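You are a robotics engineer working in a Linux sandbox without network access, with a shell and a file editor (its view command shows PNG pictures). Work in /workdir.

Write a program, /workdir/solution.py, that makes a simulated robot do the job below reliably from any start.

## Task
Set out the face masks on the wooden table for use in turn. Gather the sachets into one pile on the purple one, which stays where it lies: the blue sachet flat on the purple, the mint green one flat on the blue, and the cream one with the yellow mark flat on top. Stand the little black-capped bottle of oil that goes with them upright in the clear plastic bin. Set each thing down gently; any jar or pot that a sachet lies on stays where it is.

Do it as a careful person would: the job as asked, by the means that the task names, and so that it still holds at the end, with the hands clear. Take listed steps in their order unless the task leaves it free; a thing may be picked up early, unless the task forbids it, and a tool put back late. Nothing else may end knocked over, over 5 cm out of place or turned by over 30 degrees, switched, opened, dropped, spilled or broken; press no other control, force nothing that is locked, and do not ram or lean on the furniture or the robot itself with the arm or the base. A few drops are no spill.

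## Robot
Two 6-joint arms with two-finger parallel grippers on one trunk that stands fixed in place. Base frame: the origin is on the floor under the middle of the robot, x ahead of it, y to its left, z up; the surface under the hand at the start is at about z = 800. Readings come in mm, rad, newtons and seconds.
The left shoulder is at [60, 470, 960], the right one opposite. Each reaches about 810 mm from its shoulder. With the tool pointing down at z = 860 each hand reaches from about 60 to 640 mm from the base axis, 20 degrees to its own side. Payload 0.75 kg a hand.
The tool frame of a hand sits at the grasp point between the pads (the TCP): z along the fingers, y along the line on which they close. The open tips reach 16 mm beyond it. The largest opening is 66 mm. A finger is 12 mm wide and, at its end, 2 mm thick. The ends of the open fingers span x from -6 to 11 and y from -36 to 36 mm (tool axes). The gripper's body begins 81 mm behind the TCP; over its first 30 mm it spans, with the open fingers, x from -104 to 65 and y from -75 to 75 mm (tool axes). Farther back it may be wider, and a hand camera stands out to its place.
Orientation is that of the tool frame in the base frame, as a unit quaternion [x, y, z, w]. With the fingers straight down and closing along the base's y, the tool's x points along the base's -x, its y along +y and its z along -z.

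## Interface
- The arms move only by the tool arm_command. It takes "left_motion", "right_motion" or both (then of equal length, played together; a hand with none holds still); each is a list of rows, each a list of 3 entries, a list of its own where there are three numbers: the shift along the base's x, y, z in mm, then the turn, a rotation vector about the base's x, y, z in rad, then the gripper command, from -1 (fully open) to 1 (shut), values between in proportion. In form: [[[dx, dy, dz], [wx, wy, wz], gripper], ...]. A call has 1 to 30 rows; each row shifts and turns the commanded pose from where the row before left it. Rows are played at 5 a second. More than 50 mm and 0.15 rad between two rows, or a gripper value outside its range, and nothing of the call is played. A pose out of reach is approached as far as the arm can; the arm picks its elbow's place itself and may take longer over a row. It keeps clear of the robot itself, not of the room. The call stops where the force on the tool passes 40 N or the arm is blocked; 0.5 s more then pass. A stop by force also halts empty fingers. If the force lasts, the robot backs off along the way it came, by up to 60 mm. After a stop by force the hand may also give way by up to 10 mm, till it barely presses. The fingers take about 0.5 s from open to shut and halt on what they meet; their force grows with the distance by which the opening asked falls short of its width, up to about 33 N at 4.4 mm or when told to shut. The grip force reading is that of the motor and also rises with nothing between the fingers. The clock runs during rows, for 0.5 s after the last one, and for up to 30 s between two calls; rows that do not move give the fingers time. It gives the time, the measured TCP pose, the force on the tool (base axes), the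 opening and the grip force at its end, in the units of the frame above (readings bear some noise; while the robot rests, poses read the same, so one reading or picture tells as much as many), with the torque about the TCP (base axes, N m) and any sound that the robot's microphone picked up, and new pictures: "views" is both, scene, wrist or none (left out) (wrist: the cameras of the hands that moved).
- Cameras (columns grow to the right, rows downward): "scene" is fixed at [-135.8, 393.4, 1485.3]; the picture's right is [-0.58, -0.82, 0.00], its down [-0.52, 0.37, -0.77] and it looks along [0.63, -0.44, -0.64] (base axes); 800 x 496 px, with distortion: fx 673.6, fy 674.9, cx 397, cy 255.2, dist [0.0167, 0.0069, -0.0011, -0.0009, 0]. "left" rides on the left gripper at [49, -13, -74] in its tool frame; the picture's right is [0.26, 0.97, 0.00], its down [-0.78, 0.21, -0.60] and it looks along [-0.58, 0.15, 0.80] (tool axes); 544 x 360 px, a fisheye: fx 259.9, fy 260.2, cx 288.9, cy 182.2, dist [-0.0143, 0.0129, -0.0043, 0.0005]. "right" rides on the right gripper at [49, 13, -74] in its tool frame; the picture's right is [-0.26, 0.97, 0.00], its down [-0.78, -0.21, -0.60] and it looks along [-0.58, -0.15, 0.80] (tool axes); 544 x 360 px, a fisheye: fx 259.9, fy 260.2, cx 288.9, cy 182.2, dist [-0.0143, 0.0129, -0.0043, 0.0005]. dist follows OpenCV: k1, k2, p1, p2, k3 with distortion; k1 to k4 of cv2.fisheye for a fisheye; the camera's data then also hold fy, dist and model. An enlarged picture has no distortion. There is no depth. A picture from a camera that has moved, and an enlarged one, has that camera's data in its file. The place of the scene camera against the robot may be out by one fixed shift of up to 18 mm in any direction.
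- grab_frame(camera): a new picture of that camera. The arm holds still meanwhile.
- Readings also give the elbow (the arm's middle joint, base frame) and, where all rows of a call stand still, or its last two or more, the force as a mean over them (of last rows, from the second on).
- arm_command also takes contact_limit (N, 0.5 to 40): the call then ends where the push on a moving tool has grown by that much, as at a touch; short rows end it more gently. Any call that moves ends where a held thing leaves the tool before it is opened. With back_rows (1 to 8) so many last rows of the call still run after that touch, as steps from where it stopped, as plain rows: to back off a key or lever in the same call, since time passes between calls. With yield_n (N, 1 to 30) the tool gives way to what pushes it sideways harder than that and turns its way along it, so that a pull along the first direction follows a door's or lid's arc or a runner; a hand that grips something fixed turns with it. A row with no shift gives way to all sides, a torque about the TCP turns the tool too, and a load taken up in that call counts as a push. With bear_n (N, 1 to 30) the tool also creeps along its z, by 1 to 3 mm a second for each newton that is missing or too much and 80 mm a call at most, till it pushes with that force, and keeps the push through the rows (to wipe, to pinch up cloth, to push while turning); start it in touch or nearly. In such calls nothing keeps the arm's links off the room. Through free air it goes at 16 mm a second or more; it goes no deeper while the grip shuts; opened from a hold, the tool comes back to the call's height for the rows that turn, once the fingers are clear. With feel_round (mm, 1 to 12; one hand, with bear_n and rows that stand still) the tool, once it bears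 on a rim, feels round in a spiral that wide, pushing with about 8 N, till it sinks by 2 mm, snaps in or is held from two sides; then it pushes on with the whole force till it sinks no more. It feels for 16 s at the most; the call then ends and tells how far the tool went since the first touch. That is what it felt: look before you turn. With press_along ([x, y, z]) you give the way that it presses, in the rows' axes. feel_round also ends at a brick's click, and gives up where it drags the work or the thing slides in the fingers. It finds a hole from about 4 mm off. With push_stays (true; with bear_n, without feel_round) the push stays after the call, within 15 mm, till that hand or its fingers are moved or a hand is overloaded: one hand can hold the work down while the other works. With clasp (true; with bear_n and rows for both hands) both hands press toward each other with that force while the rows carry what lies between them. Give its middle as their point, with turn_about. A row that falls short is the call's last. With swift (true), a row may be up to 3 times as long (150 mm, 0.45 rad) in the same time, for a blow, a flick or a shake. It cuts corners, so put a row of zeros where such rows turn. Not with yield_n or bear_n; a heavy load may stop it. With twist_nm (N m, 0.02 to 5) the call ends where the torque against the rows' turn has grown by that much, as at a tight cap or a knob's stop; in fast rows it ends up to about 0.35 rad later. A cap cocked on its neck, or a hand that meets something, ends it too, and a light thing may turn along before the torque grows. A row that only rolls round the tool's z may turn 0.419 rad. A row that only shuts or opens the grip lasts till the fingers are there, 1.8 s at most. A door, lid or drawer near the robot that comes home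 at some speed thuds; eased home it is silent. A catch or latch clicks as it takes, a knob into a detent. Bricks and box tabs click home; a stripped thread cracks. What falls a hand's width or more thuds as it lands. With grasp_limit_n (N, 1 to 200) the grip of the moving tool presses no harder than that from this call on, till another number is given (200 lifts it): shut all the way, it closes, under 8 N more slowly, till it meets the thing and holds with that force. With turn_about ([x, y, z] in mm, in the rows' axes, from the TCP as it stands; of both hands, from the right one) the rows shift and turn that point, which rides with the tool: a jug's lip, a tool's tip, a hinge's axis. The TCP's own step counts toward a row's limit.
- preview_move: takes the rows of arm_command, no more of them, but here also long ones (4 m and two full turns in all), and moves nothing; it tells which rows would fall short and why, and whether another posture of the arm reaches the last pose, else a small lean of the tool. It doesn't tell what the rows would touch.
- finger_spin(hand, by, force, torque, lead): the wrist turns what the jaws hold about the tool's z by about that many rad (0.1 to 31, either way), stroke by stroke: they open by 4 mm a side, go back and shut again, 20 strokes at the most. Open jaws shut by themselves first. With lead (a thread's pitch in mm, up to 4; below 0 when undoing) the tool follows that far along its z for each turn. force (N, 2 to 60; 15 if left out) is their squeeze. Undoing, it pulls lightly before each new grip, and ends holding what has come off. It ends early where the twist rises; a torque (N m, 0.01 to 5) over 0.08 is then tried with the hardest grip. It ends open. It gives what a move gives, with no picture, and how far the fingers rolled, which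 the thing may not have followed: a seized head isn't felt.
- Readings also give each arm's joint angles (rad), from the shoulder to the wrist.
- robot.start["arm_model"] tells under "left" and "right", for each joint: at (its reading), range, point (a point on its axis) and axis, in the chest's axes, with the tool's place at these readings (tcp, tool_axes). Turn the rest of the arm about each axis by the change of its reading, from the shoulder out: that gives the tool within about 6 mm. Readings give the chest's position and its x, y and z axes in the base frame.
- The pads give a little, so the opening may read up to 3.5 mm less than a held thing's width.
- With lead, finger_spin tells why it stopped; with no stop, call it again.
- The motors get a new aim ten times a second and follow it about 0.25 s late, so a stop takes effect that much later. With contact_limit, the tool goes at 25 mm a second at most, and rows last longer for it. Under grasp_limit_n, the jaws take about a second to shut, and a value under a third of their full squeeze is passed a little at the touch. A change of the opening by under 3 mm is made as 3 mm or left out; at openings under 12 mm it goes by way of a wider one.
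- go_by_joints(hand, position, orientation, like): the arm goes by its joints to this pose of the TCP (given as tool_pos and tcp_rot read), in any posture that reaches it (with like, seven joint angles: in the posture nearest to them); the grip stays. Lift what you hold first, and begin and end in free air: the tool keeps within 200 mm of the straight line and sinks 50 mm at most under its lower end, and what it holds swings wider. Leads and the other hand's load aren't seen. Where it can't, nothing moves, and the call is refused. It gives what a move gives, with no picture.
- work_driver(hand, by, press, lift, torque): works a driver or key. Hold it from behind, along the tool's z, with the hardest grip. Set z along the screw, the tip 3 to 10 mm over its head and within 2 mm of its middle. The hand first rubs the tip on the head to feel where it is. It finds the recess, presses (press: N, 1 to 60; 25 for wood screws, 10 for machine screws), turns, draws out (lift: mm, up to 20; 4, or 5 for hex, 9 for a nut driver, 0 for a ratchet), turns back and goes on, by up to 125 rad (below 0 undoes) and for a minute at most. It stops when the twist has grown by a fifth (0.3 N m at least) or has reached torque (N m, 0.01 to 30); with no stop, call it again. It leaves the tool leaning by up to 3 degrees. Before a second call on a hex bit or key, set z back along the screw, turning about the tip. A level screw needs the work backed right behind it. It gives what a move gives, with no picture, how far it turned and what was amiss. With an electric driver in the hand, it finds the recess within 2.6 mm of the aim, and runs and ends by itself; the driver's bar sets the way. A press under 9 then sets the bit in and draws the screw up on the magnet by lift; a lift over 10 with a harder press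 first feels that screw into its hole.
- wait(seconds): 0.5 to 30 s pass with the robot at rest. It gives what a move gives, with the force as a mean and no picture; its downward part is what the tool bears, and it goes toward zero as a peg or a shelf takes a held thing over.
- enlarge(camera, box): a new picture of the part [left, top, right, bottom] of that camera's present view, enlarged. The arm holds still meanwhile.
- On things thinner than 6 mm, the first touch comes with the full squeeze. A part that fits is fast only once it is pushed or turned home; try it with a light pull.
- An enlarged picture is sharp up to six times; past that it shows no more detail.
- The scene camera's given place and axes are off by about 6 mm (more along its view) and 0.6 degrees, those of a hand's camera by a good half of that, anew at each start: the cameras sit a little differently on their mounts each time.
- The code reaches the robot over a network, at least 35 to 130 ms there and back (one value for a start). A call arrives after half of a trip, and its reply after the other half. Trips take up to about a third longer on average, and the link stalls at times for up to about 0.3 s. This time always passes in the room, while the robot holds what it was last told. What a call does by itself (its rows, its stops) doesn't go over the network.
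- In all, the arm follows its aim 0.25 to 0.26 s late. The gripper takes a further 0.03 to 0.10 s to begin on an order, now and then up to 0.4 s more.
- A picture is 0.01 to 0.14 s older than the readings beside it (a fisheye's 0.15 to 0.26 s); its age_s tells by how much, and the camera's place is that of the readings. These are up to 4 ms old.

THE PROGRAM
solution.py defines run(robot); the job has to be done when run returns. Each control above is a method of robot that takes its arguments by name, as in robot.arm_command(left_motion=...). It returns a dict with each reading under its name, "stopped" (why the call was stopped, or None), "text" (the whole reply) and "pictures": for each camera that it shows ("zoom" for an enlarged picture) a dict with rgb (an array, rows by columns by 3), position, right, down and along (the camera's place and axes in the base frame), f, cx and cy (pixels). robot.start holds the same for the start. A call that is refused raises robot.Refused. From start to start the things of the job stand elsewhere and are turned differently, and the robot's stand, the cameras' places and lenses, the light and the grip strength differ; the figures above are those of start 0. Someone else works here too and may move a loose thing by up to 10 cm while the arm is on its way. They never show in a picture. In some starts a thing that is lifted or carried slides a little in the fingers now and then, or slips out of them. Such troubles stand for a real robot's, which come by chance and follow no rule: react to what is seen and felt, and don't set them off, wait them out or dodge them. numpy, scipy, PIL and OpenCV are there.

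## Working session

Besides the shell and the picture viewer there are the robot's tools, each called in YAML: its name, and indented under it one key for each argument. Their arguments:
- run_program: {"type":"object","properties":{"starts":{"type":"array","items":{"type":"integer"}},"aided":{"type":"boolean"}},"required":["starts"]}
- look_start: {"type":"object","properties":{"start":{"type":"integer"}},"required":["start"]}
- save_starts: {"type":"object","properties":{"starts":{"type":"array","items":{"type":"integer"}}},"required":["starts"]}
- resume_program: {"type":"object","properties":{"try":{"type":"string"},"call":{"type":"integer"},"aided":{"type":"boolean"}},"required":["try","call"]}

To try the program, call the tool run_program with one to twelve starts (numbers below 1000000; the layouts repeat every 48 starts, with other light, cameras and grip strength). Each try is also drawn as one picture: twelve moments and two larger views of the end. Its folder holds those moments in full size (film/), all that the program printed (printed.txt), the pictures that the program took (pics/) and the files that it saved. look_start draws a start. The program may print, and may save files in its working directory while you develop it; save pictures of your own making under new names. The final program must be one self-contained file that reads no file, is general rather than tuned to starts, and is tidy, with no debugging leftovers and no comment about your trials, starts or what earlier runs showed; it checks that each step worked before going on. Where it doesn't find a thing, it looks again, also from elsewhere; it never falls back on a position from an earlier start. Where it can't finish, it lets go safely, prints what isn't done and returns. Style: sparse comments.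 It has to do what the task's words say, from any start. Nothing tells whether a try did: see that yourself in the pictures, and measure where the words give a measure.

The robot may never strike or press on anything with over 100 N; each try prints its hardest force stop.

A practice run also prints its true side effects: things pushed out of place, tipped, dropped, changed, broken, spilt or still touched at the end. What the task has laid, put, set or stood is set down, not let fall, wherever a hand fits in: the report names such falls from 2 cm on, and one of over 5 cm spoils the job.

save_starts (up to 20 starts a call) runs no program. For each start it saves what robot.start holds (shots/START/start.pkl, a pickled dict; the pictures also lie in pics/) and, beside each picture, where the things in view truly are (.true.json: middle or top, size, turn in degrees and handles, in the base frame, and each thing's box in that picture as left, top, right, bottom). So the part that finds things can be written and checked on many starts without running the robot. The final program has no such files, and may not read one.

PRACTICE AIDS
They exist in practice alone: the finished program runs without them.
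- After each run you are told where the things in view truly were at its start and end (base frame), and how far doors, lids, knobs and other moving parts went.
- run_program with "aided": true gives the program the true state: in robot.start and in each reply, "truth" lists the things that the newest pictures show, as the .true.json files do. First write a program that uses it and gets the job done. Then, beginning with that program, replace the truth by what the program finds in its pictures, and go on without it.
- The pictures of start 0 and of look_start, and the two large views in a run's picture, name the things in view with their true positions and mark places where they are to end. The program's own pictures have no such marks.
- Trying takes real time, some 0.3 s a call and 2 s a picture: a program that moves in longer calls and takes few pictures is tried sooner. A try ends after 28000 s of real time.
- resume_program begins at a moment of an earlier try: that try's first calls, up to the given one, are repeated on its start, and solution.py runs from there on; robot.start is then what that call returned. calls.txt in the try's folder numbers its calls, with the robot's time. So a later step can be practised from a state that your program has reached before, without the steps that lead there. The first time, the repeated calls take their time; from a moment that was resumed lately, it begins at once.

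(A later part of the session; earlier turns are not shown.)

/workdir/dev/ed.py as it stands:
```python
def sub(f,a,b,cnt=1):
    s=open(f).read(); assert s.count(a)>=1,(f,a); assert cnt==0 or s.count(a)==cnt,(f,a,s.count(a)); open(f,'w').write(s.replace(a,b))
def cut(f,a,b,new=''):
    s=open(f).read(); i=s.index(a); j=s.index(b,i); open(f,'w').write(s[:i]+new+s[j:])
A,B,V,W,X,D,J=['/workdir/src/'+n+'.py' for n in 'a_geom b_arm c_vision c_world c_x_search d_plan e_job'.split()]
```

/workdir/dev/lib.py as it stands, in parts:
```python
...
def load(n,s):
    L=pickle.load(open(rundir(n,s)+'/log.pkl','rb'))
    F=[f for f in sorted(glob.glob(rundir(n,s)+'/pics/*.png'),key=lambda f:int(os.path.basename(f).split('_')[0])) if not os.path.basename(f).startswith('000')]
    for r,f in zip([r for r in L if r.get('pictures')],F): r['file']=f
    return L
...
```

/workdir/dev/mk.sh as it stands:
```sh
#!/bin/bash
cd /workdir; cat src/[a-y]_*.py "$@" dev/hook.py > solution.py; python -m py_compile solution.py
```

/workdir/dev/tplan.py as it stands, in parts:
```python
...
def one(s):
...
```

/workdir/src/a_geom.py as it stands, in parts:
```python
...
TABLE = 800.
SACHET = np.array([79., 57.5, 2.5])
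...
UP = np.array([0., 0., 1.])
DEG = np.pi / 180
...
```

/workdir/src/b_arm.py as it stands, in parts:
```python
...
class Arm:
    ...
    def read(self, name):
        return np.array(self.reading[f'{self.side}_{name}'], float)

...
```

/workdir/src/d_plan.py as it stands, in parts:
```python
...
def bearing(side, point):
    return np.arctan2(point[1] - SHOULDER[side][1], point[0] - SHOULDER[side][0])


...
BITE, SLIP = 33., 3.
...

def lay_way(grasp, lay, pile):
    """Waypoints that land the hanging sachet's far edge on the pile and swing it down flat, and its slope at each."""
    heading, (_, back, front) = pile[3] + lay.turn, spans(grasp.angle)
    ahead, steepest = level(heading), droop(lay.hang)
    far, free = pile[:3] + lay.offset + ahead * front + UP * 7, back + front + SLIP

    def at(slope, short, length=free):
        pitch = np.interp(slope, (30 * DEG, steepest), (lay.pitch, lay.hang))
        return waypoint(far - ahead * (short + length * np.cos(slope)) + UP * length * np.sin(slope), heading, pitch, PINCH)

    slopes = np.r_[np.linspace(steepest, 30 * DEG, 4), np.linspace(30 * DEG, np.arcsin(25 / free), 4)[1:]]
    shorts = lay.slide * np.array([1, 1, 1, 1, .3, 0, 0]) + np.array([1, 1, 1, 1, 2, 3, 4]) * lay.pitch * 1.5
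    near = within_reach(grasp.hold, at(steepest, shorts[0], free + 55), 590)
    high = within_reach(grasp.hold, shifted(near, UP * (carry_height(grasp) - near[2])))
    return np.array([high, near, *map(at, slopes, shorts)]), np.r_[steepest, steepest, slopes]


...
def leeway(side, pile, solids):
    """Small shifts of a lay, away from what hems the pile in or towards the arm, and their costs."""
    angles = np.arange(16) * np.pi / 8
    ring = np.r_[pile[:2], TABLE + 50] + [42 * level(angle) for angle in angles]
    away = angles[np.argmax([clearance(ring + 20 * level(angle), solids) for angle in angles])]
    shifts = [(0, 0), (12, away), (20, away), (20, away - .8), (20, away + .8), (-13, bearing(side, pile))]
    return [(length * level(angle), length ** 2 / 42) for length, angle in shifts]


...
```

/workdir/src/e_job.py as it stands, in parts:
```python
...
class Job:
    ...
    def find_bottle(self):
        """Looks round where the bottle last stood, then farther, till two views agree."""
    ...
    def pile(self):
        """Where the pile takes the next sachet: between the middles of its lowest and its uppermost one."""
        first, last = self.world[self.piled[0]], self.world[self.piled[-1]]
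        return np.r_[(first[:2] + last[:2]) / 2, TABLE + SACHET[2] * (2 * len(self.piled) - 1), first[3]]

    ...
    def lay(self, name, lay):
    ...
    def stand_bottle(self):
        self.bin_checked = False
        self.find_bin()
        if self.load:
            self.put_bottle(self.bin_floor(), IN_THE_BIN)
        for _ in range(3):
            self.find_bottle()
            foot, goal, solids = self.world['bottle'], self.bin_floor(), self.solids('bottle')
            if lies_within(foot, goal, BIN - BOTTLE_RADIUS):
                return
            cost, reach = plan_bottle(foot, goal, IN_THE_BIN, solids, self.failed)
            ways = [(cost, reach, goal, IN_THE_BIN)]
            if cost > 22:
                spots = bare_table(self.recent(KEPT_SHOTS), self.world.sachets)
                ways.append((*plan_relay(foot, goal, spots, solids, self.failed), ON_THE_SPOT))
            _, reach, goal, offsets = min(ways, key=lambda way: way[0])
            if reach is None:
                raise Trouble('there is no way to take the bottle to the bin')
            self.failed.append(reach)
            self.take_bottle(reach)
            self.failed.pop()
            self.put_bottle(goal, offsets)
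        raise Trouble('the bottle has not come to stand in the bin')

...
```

run_program:
  starts: [193,195,197,199,200,202,203,205,206,207,208,209]

```text
start 193: the program ran to its end; ended at 321 s after 181 calls; force stops 0; side effects: none; picture: runs/035_start193/film.png
truly, at the start (base frame, mm): oil dropper bottle middle [400.0, 49.0, 840.0], turned -90.0 degrees; clear organiser bin top [535.0, -164.0, 803.0], turned 178.0 degrees; face mask sachet middle [370.0, -91.0, 897.0], turned -90.0 degrees; face mask sachet middle [559.0, 69.0, 802.0], turned -168.0 degrees; face mask sachet middle [580.0, 259.0, 855.0], turned -90.0 degrees; face mask sachet middle [380.0, 189.0, 855.0], turned -90.0 degrees; cotton bud pot middle [370.0, -91.0, 847.0], turned -90.0 degrees; clay mask jar middle [380.0, 189.0, 825.0], turned -90.0 degrees; lid middle [400.0, 49.0, 874.0], turned -90.0 degrees; clear organiser bin middle [535.0, -164.0, 837.0], turned 178.0 degrees
truly, at the end (base frame, mm): oil dropper bottle middle [540.0, -164.0, 843.0], turned -144.0 degrees; clear organiser bin top [535.0, -164.0, 803.0], turned 178.0 degrees; face mask sachet middle [564.0, 60.0, 807.0]; face mask sachet middle [559.0, 69.0, 802.0], turned -168.0 degrees; face mask sachet middle [556.0, 67.0, 811.0]; face mask sachet middle [557.0, 67.0, 814.0]; lid middle [380.0, 185.0, 848.0], turned -90.0 degrees; dial middle [-50.0, -720.0, 868.0], turned to 0.0 degrees (shut 0.0, open 355.0)
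truly, parts that move: dial turns from 0 (shut) to 355 (open) degrees: 0 at the start, 0 to 0 on the way, 0 at the end
views 5
bl ru f90 p20 w2.0/2 w1.5/2 >+37 p47/48 s45 (0 -8 t1) 
mi lu f90 p20 w2.0/3 w2.0/2 >-69 p47/48 s0 (-3 -4 t-5) 
cr lu f90 p20 w2.0/2 w1.8/0 >-69 p38/39 s0 (-1 -3 t-3) 
bottle r p72 w30.8 w30.8 dz-1 Done: the sachets are piled and the bottle stands in the bin.
M242

start 195: the program ran to its end; ended at 349 s after 192 calls; force stops 0; side effects: none; picture: runs/035_start195/film.png
truly, at the start (base frame, mm): oil dropper bottle middle [350.0, 66.0, 840.0], turned -90.0 degrees; clear organiser bin top [451.0, -131.0, 803.0], turned 4.0 degrees; face mask sachet middle [320.0, -74.0, 897.0], turned -90.0 degrees; face mask sachet middle [555.0, 116.0, 802.0], turned -172.0 degrees; face mask sachet middle [530.0, 276.0, 855.0], turned -90.0 degrees; face mask sachet middle [330.0, 206.0, 855.0], turned -90.0 degrees; cotton bud pot middle [320.0, -74.0, 847.0], turned -90.0 degrees; clay mask jar middle [330.0, 206.0, 825.0], turned -90.0 degrees; lid middle [350.0, 66.0, 874.0], turned -90.0 degrees; face cream jar middle [530.0, 276.0, 825.0], turned -90.0 degrees; clear organiser bin middle [451.0, -131.0, 837.0], turned 4.0 degrees
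truly, at the end (base frame, mm): oil dropper bottle middle [454.0, -127.0, 843.0], turned -141.0 degrees; clear organiser bin top [451.0, -131.0, 803.0], turned 4.0 degrees; face mask sachet middle [593.0, 125.0, 806.0]; face mask sachet middle [555.0, 116.0, 802.0], turned -172.0 degrees; face mask sachet middle [577.0, 118.0, 810.0]; face mask sachet middle [571.0, 111.0, 815.0]; lid middle [330.0, 203.0, 848.0], turned -90.0 degrees; lid middle [530.0, 271.0, 848.0], turned -90.0 degrees; clay mask jar middle [330.0, 203.0, 825.0], turned -90.0 degrees
views 6
bl lu f102 p20 w2.0/1 w1.9/2 >+4 p57/58 s0 o12 ~56 (24 7 t21) 
mi lu f90 p20 w2.0/1 w1.9/1 >+5 p57/58 s0 (3 -3 t-1) 
cr lu f90 p20 w2.0/0 w1.9/1 >-5 p57/58 s0 (5 -5 t-2) 
bottle r p72 w30.7 w30.7 dz-2 Done: the sachets are piled and the bottle stands in the bin.
M246

start 197: the program ran to its end; ended at 336 s after 179 calls; force stops 0; side effects: none; picture: runs/035_start197/film.png
truly, at the start (base frame, mm): oil dropper bottle middle [348.0, -10.0, 840.0], turned -90.0 degrees; clear organiser bin top [512.0, -211.0, 803.0], turned 72.0 degrees; face mask sachet middle [318.0, -150.0, 897.0], turned -90.0 degrees; face mask sachet middle [532.0, 44.0, 802.0], turned 176.0 degrees; face mask sachet middle [528.0, 200.0, 855.0], turned -90.0 degrees; face mask sachet middle [328.0, 130.0, 855.0], turned -90.0 degrees; cotton bud pot middle [318.0, -150.0, 847.0], turned -90.0 degrees; lid middle [348.0, -10.0, 874.0], turned -90.0 degrees; clay mask jar middle [328.0, 130.0, 825.0], turned -90.0 degrees; clear organiser bin middle [512.0, -211.0, 837.0], turned 72.0 degrees; face cream jar middle [528.0, 200.0, 825.0], turned -90.0 degrees
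truly, at the end (base frame, mm): oil dropper bottle middle [515.0, -207.0, 843.0], turned -88.0 degrees; clear organiser bin top [511.0, -212.0, 803.0], turned 71.0 degrees; face mask sachet middle [531.0, 40.0, 807.0]; face mask sachet middle [532.0, 44.0, 802.0], turned 176.0 degrees; face mask sachet middle [532.0, 43.0, 811.0]; face mask sachet middle [535.0, 42.0, 815.0]
views 6
bl ru f90 p20 w1.2/1 w1.9/1 >+37 p47/48 s0 (-6 -1 t0) 
mi lu f90 p20 w1.2/1 w1.6/0 >-12 p57/58 s0 (1 1 t4) 
cr lu f90 p20 w0.9/1 w1.6/1 >-12 p57/58 s0 (3 -1 t-2) 
bottle r p85 w31.0 w31.0 dz2 Done: the sachets are piled and the bottle stands in the bin.
M245

start 199: the program ran to its end; ended at 356 s after 197 calls; force stops 0; side effects: none; picture: runs/035_start199/film.png
truly, at the start (base frame, mm): oil dropper bottle middle [284.0, -60.0, 840.0], turned -90.0 degrees; clear organiser bin top [432.0, -244.0, 803.0], turned -65.0 degrees; face mask sachet middle [254.0, -200.0, 897.0], turned -90.0 degrees; face mask sachet middle [414.0, -50.0, 802.0], turned 0.0 degrees; face mask sachet middle [464.0, 150.0, 855.0], turned -90.0 degrees; face mask sachet middle [264.0, 80.0, 855.0], turned -90.0 degrees; lid middle [284.0, -60.0, 874.0], turned -90.0 degrees; clay mask jar middle [264.0, 80.0, 825.0], turned -90.0 degrees; cotton bud pot middle [254.0, -200.0, 847.0], turned -90.0 degrees; clear organiser bin middle [432.0, -244.0, 837.0], turned -65.0 degrees; face cream jar middle [464.0, 150.0, 825.0], turned -90.0 degrees
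truly, at the end (base frame, mm): oil dropper bottle middle [439.0, -238.0, 843.0], turned -64.0 degrees; clear organiser bin top [432.0, -244.0, 803.0], turned -65.0 degrees; face mask sachet middle [424.0, -33.0, 807.0]; face mask sachet middle [414.0, -50.0, 802.0], turned 0.0 degrees; face mask sachet middle [417.0, -38.0, 810.0]; face mask sachet middle [414.0, -43.0, 814.0]; lid middle [439.0, -238.0, 877.0], turned -64.0 degrees; cotton bud pot middle [254.0, -199.0, 847.0], turned -90.0 degrees; clear organiser bin middle [432.0, -244.0, 837.0], turned -65.0 degrees
views 8
bl ru f102 p20 w2.1/1 w1.0/33 >+39 p67/68 s0 (18 7 t14) 
mi lu f90 p20 w1.8/0 w1.8/0 >-75 p57/58 s0 (-3 -2 t1) 
cr lu f90 p20 <cr0.49?107>w1.8/0 w2.1/1 >-25 p57/58 s0 (-3 2 t-2) 
bottle r p85 w30.8 w30.8 dz6 Done: the sachets are piled and the bottle stands in the bin.
M244

start 200: the program ran to its end; ended at 350 s after 194 calls; force stops 0; side effects: none; picture: runs/035_start200/film.png
truly, at the start (base frame, mm): oil dropper bottle middle [400.0, 119.0, 840.0], turned -90.0 degrees; clear organiser bin top [524.0, -116.0, 803.0], turned -4.0 degrees; face mask sachet middle [370.0, -21.0, 897.0], turned -90.0 degrees; face mask sachet middle [595.0, 160.0, 802.0], turned -164.0 degrees; face mask sachet middle [580.0, 329.0, 855.0], turned -90.0 degrees; face mask sachet middle [380.0, 259.0, 855.0], turned -90.0 degrees; cotton bud pot middle [370.0, -21.0, 847.0], turned -90.0 degrees; lid middle [400.0, 119.0, 874.0], turned -90.0 degrees; clay mask jar middle [380.0, 259.0, 825.0], turned -90.0 degrees; clear organiser bin middle [524.0, -116.0, 837.0], turned -4.0 degrees
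truly, at the end (base frame, mm): oil dropper bottle middle [527.0, -88.0, 843.0], turned -68.0 degrees; clear organiser bin top [523.0, -117.0, 803.0], turned -4.0 degrees; face mask sachet middle [625.0, 159.0, 806.0]; face mask sachet middle [595.0, 160.0, 802.0], turned -164.0 degrees; face mask sachet middle [608.0, 158.0, 811.0]; face mask sachet middle [602.0, 160.0, 815.0]; lid middle [380.0, 257.0, 848.0], turned -90.0 degrees; clay mask jar middle [380.0, 257.0, 825.0], turned -90.0 degrees; lid middle [580.0, 326.0, 848.0], turned -90.0 degrees
views 5
bl lu f102 p20 w2.0/1 w2.0/2 >+0 p57/58 s0 (27 -2 t7) 
mi lu f90 p20 w1.5/2 w1.0/33 >+0 p57/58 s0 (-1 0 t3) 
cr lu f90 p20 w1.5/0 w1.5/1 >+0 p57/58 s0 (-1 1 t-2) 
bottle r p50 w31.0 w31.0 dz2 Done: the sachets are piled and the bottle stands in the bin.
M246

start 202: the program ran to its end; ended at 492 s after 264 calls; force stops 0; side effects: none; picture: runs/035_start202/film.png
truly, at the start (base frame, mm): oil dropper bottle middle [450.0, 149.0, 840.0], turned -90.0 degrees; clear organiser bin top [581.0, -108.0, 803.0], turned -8.0 degrees; face mask sachet middle [420.0, 9.0, 897.0], turned -90.0 degrees; face mask sachet middle [610.0, 174.0, 802.0], turned -140.0 degrees; face mask sachet middle [630.0, 359.0, 855.0], turned -90.0 degrees; face mask sachet middle [430.0, 289.0, 855.0], turned -90.0 degrees; cotton bud pot middle [420.0, 9.0, 847.0], turned -90.0 degrees; lid middle [450.0, 149.0, 874.0], turned -90.0 degrees; clay mask jar middle [430.0, 289.0, 825.0], turned -90.0 degrees; clear organiser bin middle [581.0, -108.0, 837.0], turned -8.0 degrees; face cream jar middle [630.0, 359.0, 825.0], turned -90.0 degrees
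truly, at the end (base frame, mm): oil dropper bottle middle [579.0, -132.0, 843.0], turned -65.0 degrees; clear organiser bin top [581.0, -108.0, 803.0], turned -8.0 degrees; face mask sachet middle [640.0, 160.0, 806.0]; face mask sachet middle [610.0, 174.0, 802.0], turned -140.0 degrees; face mask sachet middle [620.0, 180.0, 810.0]; face mask sachet middle [616.0, 180.0, 814.0]; lid middle [430.0, 289.0, 848.0], turned -90.0 degrees; clay mask jar middle [430.0, 289.0, 825.0], turned -90.0 degrees; dial middle [0.0, -720.0, 868.0], turned to 0.0 degrees (shut 0.0, open 355.0); kitchen timer middle [0.0, -720.0, 837.0], turned -170.0 degrees
truly, parts that move: dial turns from 0 (shut) to 355 (open) degrees: 0 at the start, 0 to 0 on the way, 0 at the end
views 5
bl lu f102 p20 w2.1/3 w1.8/0 >-8 p57/58 s0 (27 -5 t7) 
mi lu f102 p20 w1.8/0 w1.4/1 >-68 p38/39 s0 (-6 1 t8) 
cr lu f90 p20 w1.8/1 w1.4/1 >-68 p38/39 s0 (-7 3 t-4) 
bottle l p85 w30.4 w30.1 dz1 
bottle l p60 w30.1 w29.7 dz10 
bottle r p72 w30.4 w30.4 dz0 Setback: the bottle has not come to stand in the bin
@248 Done: the sachets are piled and the bottle stands in the bin.
M247

start 203: the program ran to its end; ended at 406 s after 216 calls; force stops 0; side effects: none; picture: runs/035_start203/film.png
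truly, at the start (base frame, mm): oil dropper bottle middle [450.0, 120.0, 840.0], turned -90.0 degrees; clear organiser bin top [550.0, -101.0, 803.0], turned 176.0 degrees; face mask sachet middle [420.0, -20.0, 897.0], turned -90.0 degrees; face mask sachet middle [628.0, 154.0, 802.0], turned -69.0 degrees; face mask sachet middle [630.0, 330.0, 855.0], turned -90.0 degrees; face mask sachet middle [430.0, 260.0, 855.0], turned -90.0 degrees; cotton bud pot middle [420.0, -20.0, 847.0], turned -90.0 degrees; lid middle [450.0, 120.0, 874.0], turned -90.0 degrees; clay mask jar middle [430.0, 260.0, 825.0], turned -90.0 degrees; clear organiser bin middle [550.0, -101.0, 837.0], turned 176.0 degrees
truly, at the end (base frame, mm): oil dropper bottle middle [551.0, -100.0, 843.0], turned -111.0 degrees; clear organiser bin top [550.0, -101.0, 803.0], turned 176.0 degrees; face mask sachet middle [636.0, 138.0, 807.0]; face mask sachet middle [628.0, 154.0, 802.0], turned -69.0 degrees; face mask sachet middle [630.0, 160.0, 811.0]; face mask sachet middle [634.0, 154.0, 815.0]; lid middle [430.0, 260.0, 848.0], turned -90.0 degrees; clay mask jar middle [430.0, 260.0, 825.0], turned -90.0 degrees; kitchen timer middle [0.0, -720.0, 837.0], turned -170.0 degrees
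views 5
bl lu f102 p20 w1.8/0 w2.1/1 >-8 p47/48 s0 (4 -6 t3) 
mi lu f102 p20 w1.6/1 w1.4/2 >-58 p47/48 s0 (-12 3 t10) 
cr lu f90 p20 w1.6/1 w1.9/3 >-58 p38/39 s0 (2 4 t4) 
bottle l p85 w30.1 w30.1 dz-3 
bottle r p60 w30.0 w30.0 dz-4 Done: the sachets are piled and the bottle stands in the bin.
M245

start 205: the program ran to its end; ended at 360 s after 195 calls; force stops 0; side effects: none; picture: runs/035_start205/film.png
truly, at the start (base frame, mm): oil dropper bottle middle [400.0, 119.0, 840.0], turned -90.0 degrees; clear organiser bin top [520.0, -184.0, 803.0], turned 168.0 degrees; face mask sachet middle [370.0, -21.0, 897.0], turned -90.0 degrees; face mask sachet middle [553.0, 44.0, 802.0], turned -28.0 degrees; face mask sachet middle [580.0, 329.0, 855.0], turned -90.0 degrees; face mask sachet middle [380.0, 259.0, 855.0], turned -90.0 degrees; cotton bud pot middle [370.0, -21.0, 847.0], turned -90.0 degrees; clay mask jar middle [380.0, 259.0, 825.0], turned -90.0 degrees; lid middle [400.0, 119.0, 874.0], turned -90.0 degrees; clear organiser bin middle [520.0, -184.0, 837.0], turned 168.0 degrees
truly, at the end (base frame, mm): oil dropper bottle middle [524.0, -155.0, 843.0], turned -73.0 degrees; clear organiser bin top [520.0, -184.0, 803.0], turned 168.0 degrees; face mask sachet middle [550.0, 37.0, 807.0]; face mask sachet middle [553.0, 44.0, 802.0], turned -28.0 degrees; face mask sachet middle [557.0, 38.0, 811.0]; face mask sachet middle [554.0, 34.0, 815.0]; lid middle [380.0, 259.0, 848.0], turned -90.0 degrees; clay mask jar middle [380.0, 259.0, 825.0], turned -90.0 degrees; lid middle [580.0, 328.0, 848.0], turned -90.0 degrees
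views 5
bl lu f102 p20 w2.0/3 w1.2/33 >-81 p38/39 s0 (6 -6 t2) 
mi lu f90 p20 w1.6/0 w1.2/1 >-51 p57/58 s0 (3 0 t2) 
cr lu f90 p20 w1.2/1 w2.0/0 >-61 p47/48 s0 (4 -3 t0) 
bottle r p50 w30.8 w30.8 dz3 Done: the sachets are piled and the bottle stands in the bin.
M244

start 206: the program ran to its end; ended at 322 s after 180 calls; force stops 0; side effects: none; picture: runs/035_start206/film.png
truly, at the start (base frame, mm): oil dropper bottle middle [400.0, 82.0, 840.0], turned -90.0 degrees; clear organiser bin top [516.0, -106.0, 803.0], turned -14.0 degrees; face mask sachet middle [370.0, -58.0, 897.0], turned -90.0 degrees; face mask sachet middle [556.0, 114.0, 802.0], turned 30.0 degrees; face mask sachet middle [580.0, 292.0, 855.0], turned -90.0 degrees; face mask sachet middle [380.0, 222.0, 855.0], turned -90.0 degrees; lid middle [400.0, 82.0, 874.0], turned -90.0 degrees; clay mask jar middle [380.0, 222.0, 825.0], turned -90.0 degrees; cotton bud pot middle [370.0, -58.0, 847.0], turned -90.0 degrees; face cream jar middle [580.0, 292.0, 825.0], turned -90.0 degrees; clear organiser bin middle [516.0, -106.0, 837.0], turned -14.0 degrees
truly, at the end (base frame, mm): oil dropper bottle middle [513.0, -107.0, 843.0], turned -80.0 degrees; clear organiser bin top [515.0, -107.0, 803.0], turned -14.0 degrees; face mask sachet middle [583.0, 113.0, 807.0]; face mask sachet middle [556.0, 114.0, 802.0], turned 30.0 degrees; face mask sachet middle [574.0, 108.0, 810.0]; face mask sachet middle [564.0, 110.0, 814.0]; lid middle [380.0, 221.0, 848.0], turned -90.0 degrees; clay mask jar middle [380.0, 221.0, 825.0], turned -90.0 degrees
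views 6
bl lu f102 p20 w1.9/1 w2.2/0 >-6 p57/58 s0 (27 3 t12) 
mi lu f90 p20 w1.9/0 w1.3/1 >-65 p57/58 s0 (8 4 t3) 
cr lu f90 p20 w1.6/0 w1.3/1 >-66 p38/39 s0 (0 0 t0) 
bottle r p60 w31.0 w31.0 dz-4 Done: the sachets are piled and the bottle stands in the bin.
M244

start 207: the program ran to its end; ended at 312 s after 173 calls; force stops 0; side effects: none; picture: runs/035_start207/film.png
truly, at the start (base frame, mm): oil dropper bottle middle [350.0, 25.0, 840.0], turned -90.0 degrees; clear organiser bin top [397.0, -276.0, 803.0], turned 81.0 degrees; face mask sachet middle [320.0, -115.0, 897.0], turned -90.0 degrees; face mask sachet middle [524.0, 36.0, 802.0], turned -69.0 degrees; face mask sachet middle [530.0, 235.0, 855.0], turned -90.0 degrees; face mask sachet middle [330.0, 165.0, 855.0], turned -90.0 degrees; lid middle [350.0, 25.0, 874.0], turned -90.0 degrees; clay mask jar middle [330.0, 165.0, 825.0], turned -90.0 degrees; cotton bud pot middle [320.0, -115.0, 847.0], turned -90.0 degrees; clear organiser bin middle [397.0, -276.0, 837.0], turned 81.0 degrees; face cream jar middle [530.0, 235.0, 825.0], turned -90.0 degrees
truly, at the end (base frame, mm): oil dropper bottle middle [400.0, -273.0, 843.0], turned -80.0 degrees; clear organiser bin top [397.0, -276.0, 803.0], turned 81.0 degrees; face mask sachet middle [524.0, 29.0, 807.0]; face mask sachet middle [524.0, 36.0, 802.0], turned -69.0 degrees; face mask sachet middle [527.0, 47.0, 811.0]; face mask sachet middle [523.0, 44.0, 815.0]; lid middle [400.0, -273.0, 877.0], turned -80.0 degrees; clear organiser bin middle [397.0, -276.0, 837.0], turned 81.0 degrees
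views 6
bl rd f0 p20 w1.9/1 >+58 p47/48 s0 (-5 -2 t-2) 
mi lu f90 p20 w1.1/32 w1.9/1 >-63 p57/58 s0 (-12 9 t1) 
cr lu f90 p20 w1.0/32 w1.9/1 >-62 p38/39 s0 (-5 -1 t-4) 
bottle r p85 w31.0 w30.6 dz14 Done: the sachets are piled and the bottle stands in the bin.
M244

start 208: the program ran to its end; ended at 333 s after 178 calls; force stops 0; side effects: none; picture: runs/035_start208/film.png
truly, at the start (base frame, mm): oil dropper bottle middle [400.0, 70.0, 840.0], turned -90.0 degrees; clear organiser bin top [505.0, -180.0, 803.0], turned -177.0 degrees; face mask sachet middle [370.0, -70.0, 897.0], turned -90.0 degrees; face mask sachet middle [561.0, 46.0, 802.0], turned 44.0 degrees; face mask sachet middle [580.0, 280.0, 855.0], turned -90.0 degrees; face mask sachet middle [380.0, 210.0, 855.0], turned -90.0 degrees; cotton bud pot middle [370.0, -70.0, 847.0], turned -90.0 degrees; clay mask jar middle [380.0, 210.0, 825.0], turned -90.0 degrees; lid middle [400.0, 70.0, 874.0], turned -90.0 degrees; clear organiser bin middle [505.0, -180.0, 837.0], turned -177.0 degrees
truly, at the end (base frame, mm): oil dropper bottle middle [503.0, -176.0, 843.0], turned -130.0 degrees; clear organiser bin top [505.0, -180.0, 803.0], turned -177.0 degrees; face mask sachet middle [576.0, 25.0, 807.0]; face mask sachet middle [561.0, 46.0, 802.0], turned 44.0 degrees; face mask sachet middle [567.0, 33.0, 811.0]; face mask sachet middle [562.0, 41.0, 815.0]; lid middle [380.0, 210.0, 848.0], turned -90.0 degrees; clay mask jar middle [380.0, 210.0, 825.0], turned -90.0 degrees
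views 5
bl lu f102 p20 w1.2/1 w1.8/1 >-70 p57/58 s20 (25 7 t10) 
mi lu f90 p20 w2.0/1 w2.0/0 >-70 p38/39 s0 <mi0.49?93>(3 -2 t-2) 
cr lu f90 p20 w2.0/1 w2.0/0 >-70 p38/39 s0 <cr0.49?127>(-4 -1 t-7) 
bottle r p60 w28.5 w28.5 dz0 Done: the sachets are piled and the bottle stands in the bin.
M246

start 209: the program ran to its end; ended at 330 s after 177 calls; force stops 0; side effects: none; picture: runs/035_start209/film.png
truly, at the start (base frame, mm): oil dropper bottle middle [350.0, -28.0, 840.0], turned -90.0 degrees; clear organiser bin top [480.0, -218.0, 803.0], turned 0.0 degrees; face mask sachet middle [320.0, -168.0, 897.0], turned -90.0 degrees; face mask sachet middle [536.0, 50.0, 802.0], turned 170.0 degrees; face mask sachet middle [530.0, 182.0, 855.0], turned -90.0 degrees; face mask sachet middle [330.0, 112.0, 855.0], turned -90.0 degrees; lid middle [350.0, -28.0, 874.0], turned -90.0 degrees; clay mask jar middle [330.0, 112.0, 825.0], turned -90.0 degrees; cotton bud pot middle [320.0, -168.0, 847.0], turned -90.0 degrees; clear organiser bin middle [480.0, -218.0, 837.0], turned 0.0 degrees
truly, at the end (base frame, mm): oil dropper bottle middle [491.0, -219.0, 843.0], turned -130.0 degrees; clear organiser bin top [480.0, -218.0, 803.0], turned 0.0 degrees; face mask sachet middle [514.0, 34.0, 807.0]; face mask sachet middle [536.0, 50.0, 802.0], turned 170.0 degrees; face mask sachet middle [532.0, 40.0, 811.0]; face mask sachet middle [533.0, 46.0, 815.0]; lid middle [491.0, -219.0, 877.0], turned -130.0 degrees
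views 6
bl ru f90 p20 w0.9/23 w1.5/1 >+38 p47/48 s20 o12 (-17 7 t5) 
mi lu f90 p20 w1.2/1 w1.9/0 >-11 p57/58 s0 (7 -1 t1) 
cr lu f90 p20 w1.5/0 w1.5/1 >-11 p57/58 s0 (-2 0 t1) 
bottle r p85 w30.8 w30.8 dz-4 Done: the sachets are piled and the bottle stands in the bin.
M239
```

```bash
cd /workdir; for r in 030 031 032; do grep -H "^bl" runs/${r}_*/printed.txt | sed 's/runs.//;s/.printed.txt//' | cut -c1-120; done; cat dev/track.py | head -20 | cut -c1-200
```

```text
030_start11:bl ld f144 p20 w1.8 -1/1/0^-4 Setback: the left arm stopped: stopped in row 4 (left hand): the held thing le
030_start25:bl ru f90 p20 D-2/-4/-2^-23 w1.4 -1/5/-1^-5 2/8/-1^1 >+19 p47/48 s20 6/12/7^7 |7/9/8^-28 (-1 4 t6) 
030_start29:bl ru f90 p20 D7/-3/5^-21 w1.9 5/6/6^-3 6/7/6^2 >+34 p38/40 s45 5/6/5^10 |4/6/3^-17 (5 6 t3) 
030_start31:bl ru f90 p20 D1/-5/0^-22 w1.7 1/5/0^-3 Setback: the right arm stopped: stopped in row 5 (right hand): the h
030_start6:bl ld f0 p20 w1.8 -1/2/-1^-4 -1/1/-3^8 >+43 p57/57 s0 0/2/-2^13 |-1/1/-3^-38 (0 -1 t-1) 
030_start9:bl ru f90 p20 D-3/-3/-2^-23 w1.8 -4/7/-2^-4 5/9/5^3 >+38 p47/48 s45 6/9/7^7 |4/7/2^-25 (10 6 t3) 
031_start0:bl ld f0 p20 w1.4/2 >+55 p78/85 s0 <bl?49>Setback: the blue sachet is not to be seen
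031_start11:bl ld f166 p20 w2.1/0 >+1 p47/48 s0W (6 12 t-4) 
031_start28:bl rd f0 p20 <bl?34>Setback: the blue sachet is not where it was
031_start28:bl rd f0 p20 <bl?46>Setback: the blue sachet is not where it was
031_start28:bl rd f0 p20 <bl?58>Setback: the blue sachet is not where it was
031_start28:bl rd f0 p20 <bl?70>Setback: the blue sachet is not where it was
031_start31:bl ru f90 p20 w1.9/0 w2.1/0 >+21 p47/48 s0 (14 2 t3) 
031_start40:bl ru f90 p20 w1.8/0 w2.1/2 >+80 p38/40 s20 (12 6 t7) 
031_start9:bl ru f90 p20 w1.8/0 w1.8/1 >+38 p47/48 s45 (8 2 t0) 
032_start0:bl ld f0 p20 w1.2/11 >+55 p66/66 s0 (3 4 t-2) 
032_start11:bl ld f0 p20 w1.1/11 >-8 p57/57 s0 (-3 10 t3) 
032_start28:bl rd f0 p20 <bl0.42?34>w0.9/14 >-6 p38/40 s0 <bl0.04?55>(-9 -38 t-31) 
032_start31:bl ru f90 p20 w0.9/15 w1.1/3 >+21 p47/48 s0 (5 1 t4) 
032_start40:bl ru f90 p20 w0.6/33 w1.8/5 >+80 p38/40 s0 (5 10 t17) 
032_start7:bl ru f102 p20 w1.1/12 w1.9/4 >+28 p66/66 s0 (14 -4 t11) 
exec(open('/workdir/dev/lib.py').read())
n,s=int(sys.argv[1]),int(sys.argv[2]); names=sys.argv[3:]; last=None
for r in load(n,s):
    if r['call']=='mark' and r['tag']=='look':
        v=[(np.round(r['mean'][SLOTS[k]]*[1,1,1,1/DEG]) if k in r['known'] else None) for k in names]
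        key=np.concatenate([x if x is not None else np.zeros(4) for x in v])
        if last is None or np.abs(key-last).max()>3: print(r['n'],r['side'][0],r['kw'].get('watch'),*v); last=key
```

```bash
cd /workdir; cat > /tmp/t.py <<'E'
exec(open('/workdir/dev/lib.py').read())
L=load(35,202)
for r in L:
    if r['call']=='mark' and r['tag']=='look' and r['n']>135: print(r['n'],r['side'][0],r['mean'][40:43].round(),r['mean'][44:48].round(1))
E
python /tmp/t.py; cat dev/seefilm.py | cut -c1-250
```

```text
139 r [453. 151. 800.] [ 583.  -108.5  837.5    1.4]
142 r [453. 151. 800.] [ 583.  -108.6  837.5    1.4]
146 l [453. 152. 800.] [ 584.9 -107.3  837.5    1.4]
149 l [452. 153. 800.] [ 584.7 -107.2  837.5    1.4]
152 l [455. 150. 800.] [ 584.6 -107.   837.5    1.4]
160 l [455. 153. 800.] [ 584.5 -106.9  837.5    1.4]
181 l [375.  85. 800.] [ 584.5 -106.9  837.5    1.4]
184 l [377.  85. 800.] [ 584.2 -106.7  837.5    1.4]
187 l [377.  85. 800.] [ 584.1 -106.6  837.5    1.4]
195 l [377.  83. 800.] [ 583.9 -106.4  837.5    1.4]
215 l [360. -50. 800.] [ 583.9 -106.4  837.5    1.4]
219 r [360. -50. 800.] [ 583.9 -106.4  837.5    1.4]
222 r [358. -50. 800.] [ 584.  -106.2  837.5    1.4]
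230 r [357. -50. 800.] [ 583.9 -106.5  837.5    1.4]
254 r [ 580. -131.  800.] [ 583.9 -106.5  837.5    1.4]
257 r [ 580. -132.  800.] [ 583.6 -106.9  837.5    1.4]
260 r [ 580. -132.  800.] [ 583.6 -106.9  837.5    1.4]
263 r [ 580. -132.  800.] [ 582.5 -107.4  837.5    1.4]
exec(open('/workdir/dev/lib.py').read())
n,s=sys.argv[1:3]; F=sorted(glob.glob(rundir(n,s)+'/film/*.png')); ims=[]
for k in sys.argv[3:]:
    im=cv2.imread(F[int(k)])[:,:,::-1].copy(); cv2.putText(im,os.path.basename(F[int(k)]),(5,20),0,.6,(255,255,0),2); ims.append(im)
show(ims,'b',2,.8,1.3)
```

```bash
cd /workdir; cat > /tmp/e.py <<'E'
exec(open('dev/ed.py').read())
sub(D,'''def lay_way(grasp, lay, pile):''','''def glide(grasp, lay, pile):
    """How far the first sachet, let go steeply by a long side, glides on over the smooth purple one."""
    return np.interp(lay.pitch / DEG, (47, 57), (4, 18)) * np.sin(grasp.angle) ** 4 * (pile[2] < TABLE + 2 * SACHET[2])


def lay_way(grasp, lay, pile):''')
sub(D,"    far, free = pile[:3] + lay.offset + ahead * front + UP * 7, back + front + SLIP","    far, free = pile[:3] + lay.offset + ahead * (front - glide(grasp, lay, pile)) + UP * 7, back + front + SLIP")
sub(D,"(20, away + .8), (-13, bearing(side, pile))]","(20, away + .8), (32, away), (-13, bearing(side, pile))]")
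sub(J,'''        for _ in range(3):
            self.find_bottle()''','''        for leg in range(4):
            self.find_bottle()''')
sub(J,"            if cost > 22:","            if cost > 22 + 12 * leg:")
E
python /tmp/e.py; export OMP_NUM_THREADS=1 OPENBLAS_NUM_THREADS=1; ONLY=1 python dev/tplan.py 0 3 4 7 8 10 11 12 14 16 21 29 34 38 43 44 46 47 | cut -c1-70
```

```text
 0 | lu f102 h -78 p20/70 >  +6 a78 p67/68 s 0 c71 o32 7s
 3 | lu f102 h -78 p20/70 >  +4 a16 p67/68 s 0 c22 8s
 4 | lu f102 h -78 p20/70 >  -2 a25 p47/48 s 0 c29 o20 6s
 7 | ru f102 h+102 p20/70 > +30 a18 p67/68 s 0 c20 o12 11s
 8 | lu f102 h -78 p20/70 >  +0 a28 p57/58 s 0 c18 8s
10 | lu f102 h -78 p20/70 >  -8 a60 p57/58 s 0 c21 8s
11 | lu f102 h -78 p20/70 > -49 a 8 p57/58 s 0 c21 8s
12 | ld f144 h -36 p20/70 >  -3 a51 p47/48 s 0 c29 o12 6s
14 | lu f102 h -78 p20/70 >  -6 a48 p57/58 s 0 c22 6s
16 | lu f102 h -78 p20/70 > -50 a74 p57/58 s 0 c22 8s
21 | ld f  0 h  +0 p20/70 >  -7 a21 p47/48 s 0 c29 o20 8s
29 | ru f 90 h +90 p20/70 > +34 a10 p38/39 s45 c30 6s
34 | lu f102 h -78 p20/70 > -50 a 9 p57/58 s 0 c24 o12 7s
38 | lu f102 h -78 p20/70 > -46 a 6 p57/58 s 0 c17 7s
43 | lu f102 h -78 p20/70 >  +3 a19 p57/58 s 0 c21 o13 7s
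44 | lu f102 h -78 p20/70 >  -1 a17 p47/48 s 0 c27 6s
46 | lu f102 h -78 p20/70 >  -1 a13 p57/58 s 0 c24 o20 8s
47 | ld f  0 h  +0 p20/70 > +59 a33 p57/68 s 0 c12 9s
```

```bash
cd /workdir; dev/mk.sh dev/spy.py
```

```text
(no output)
```

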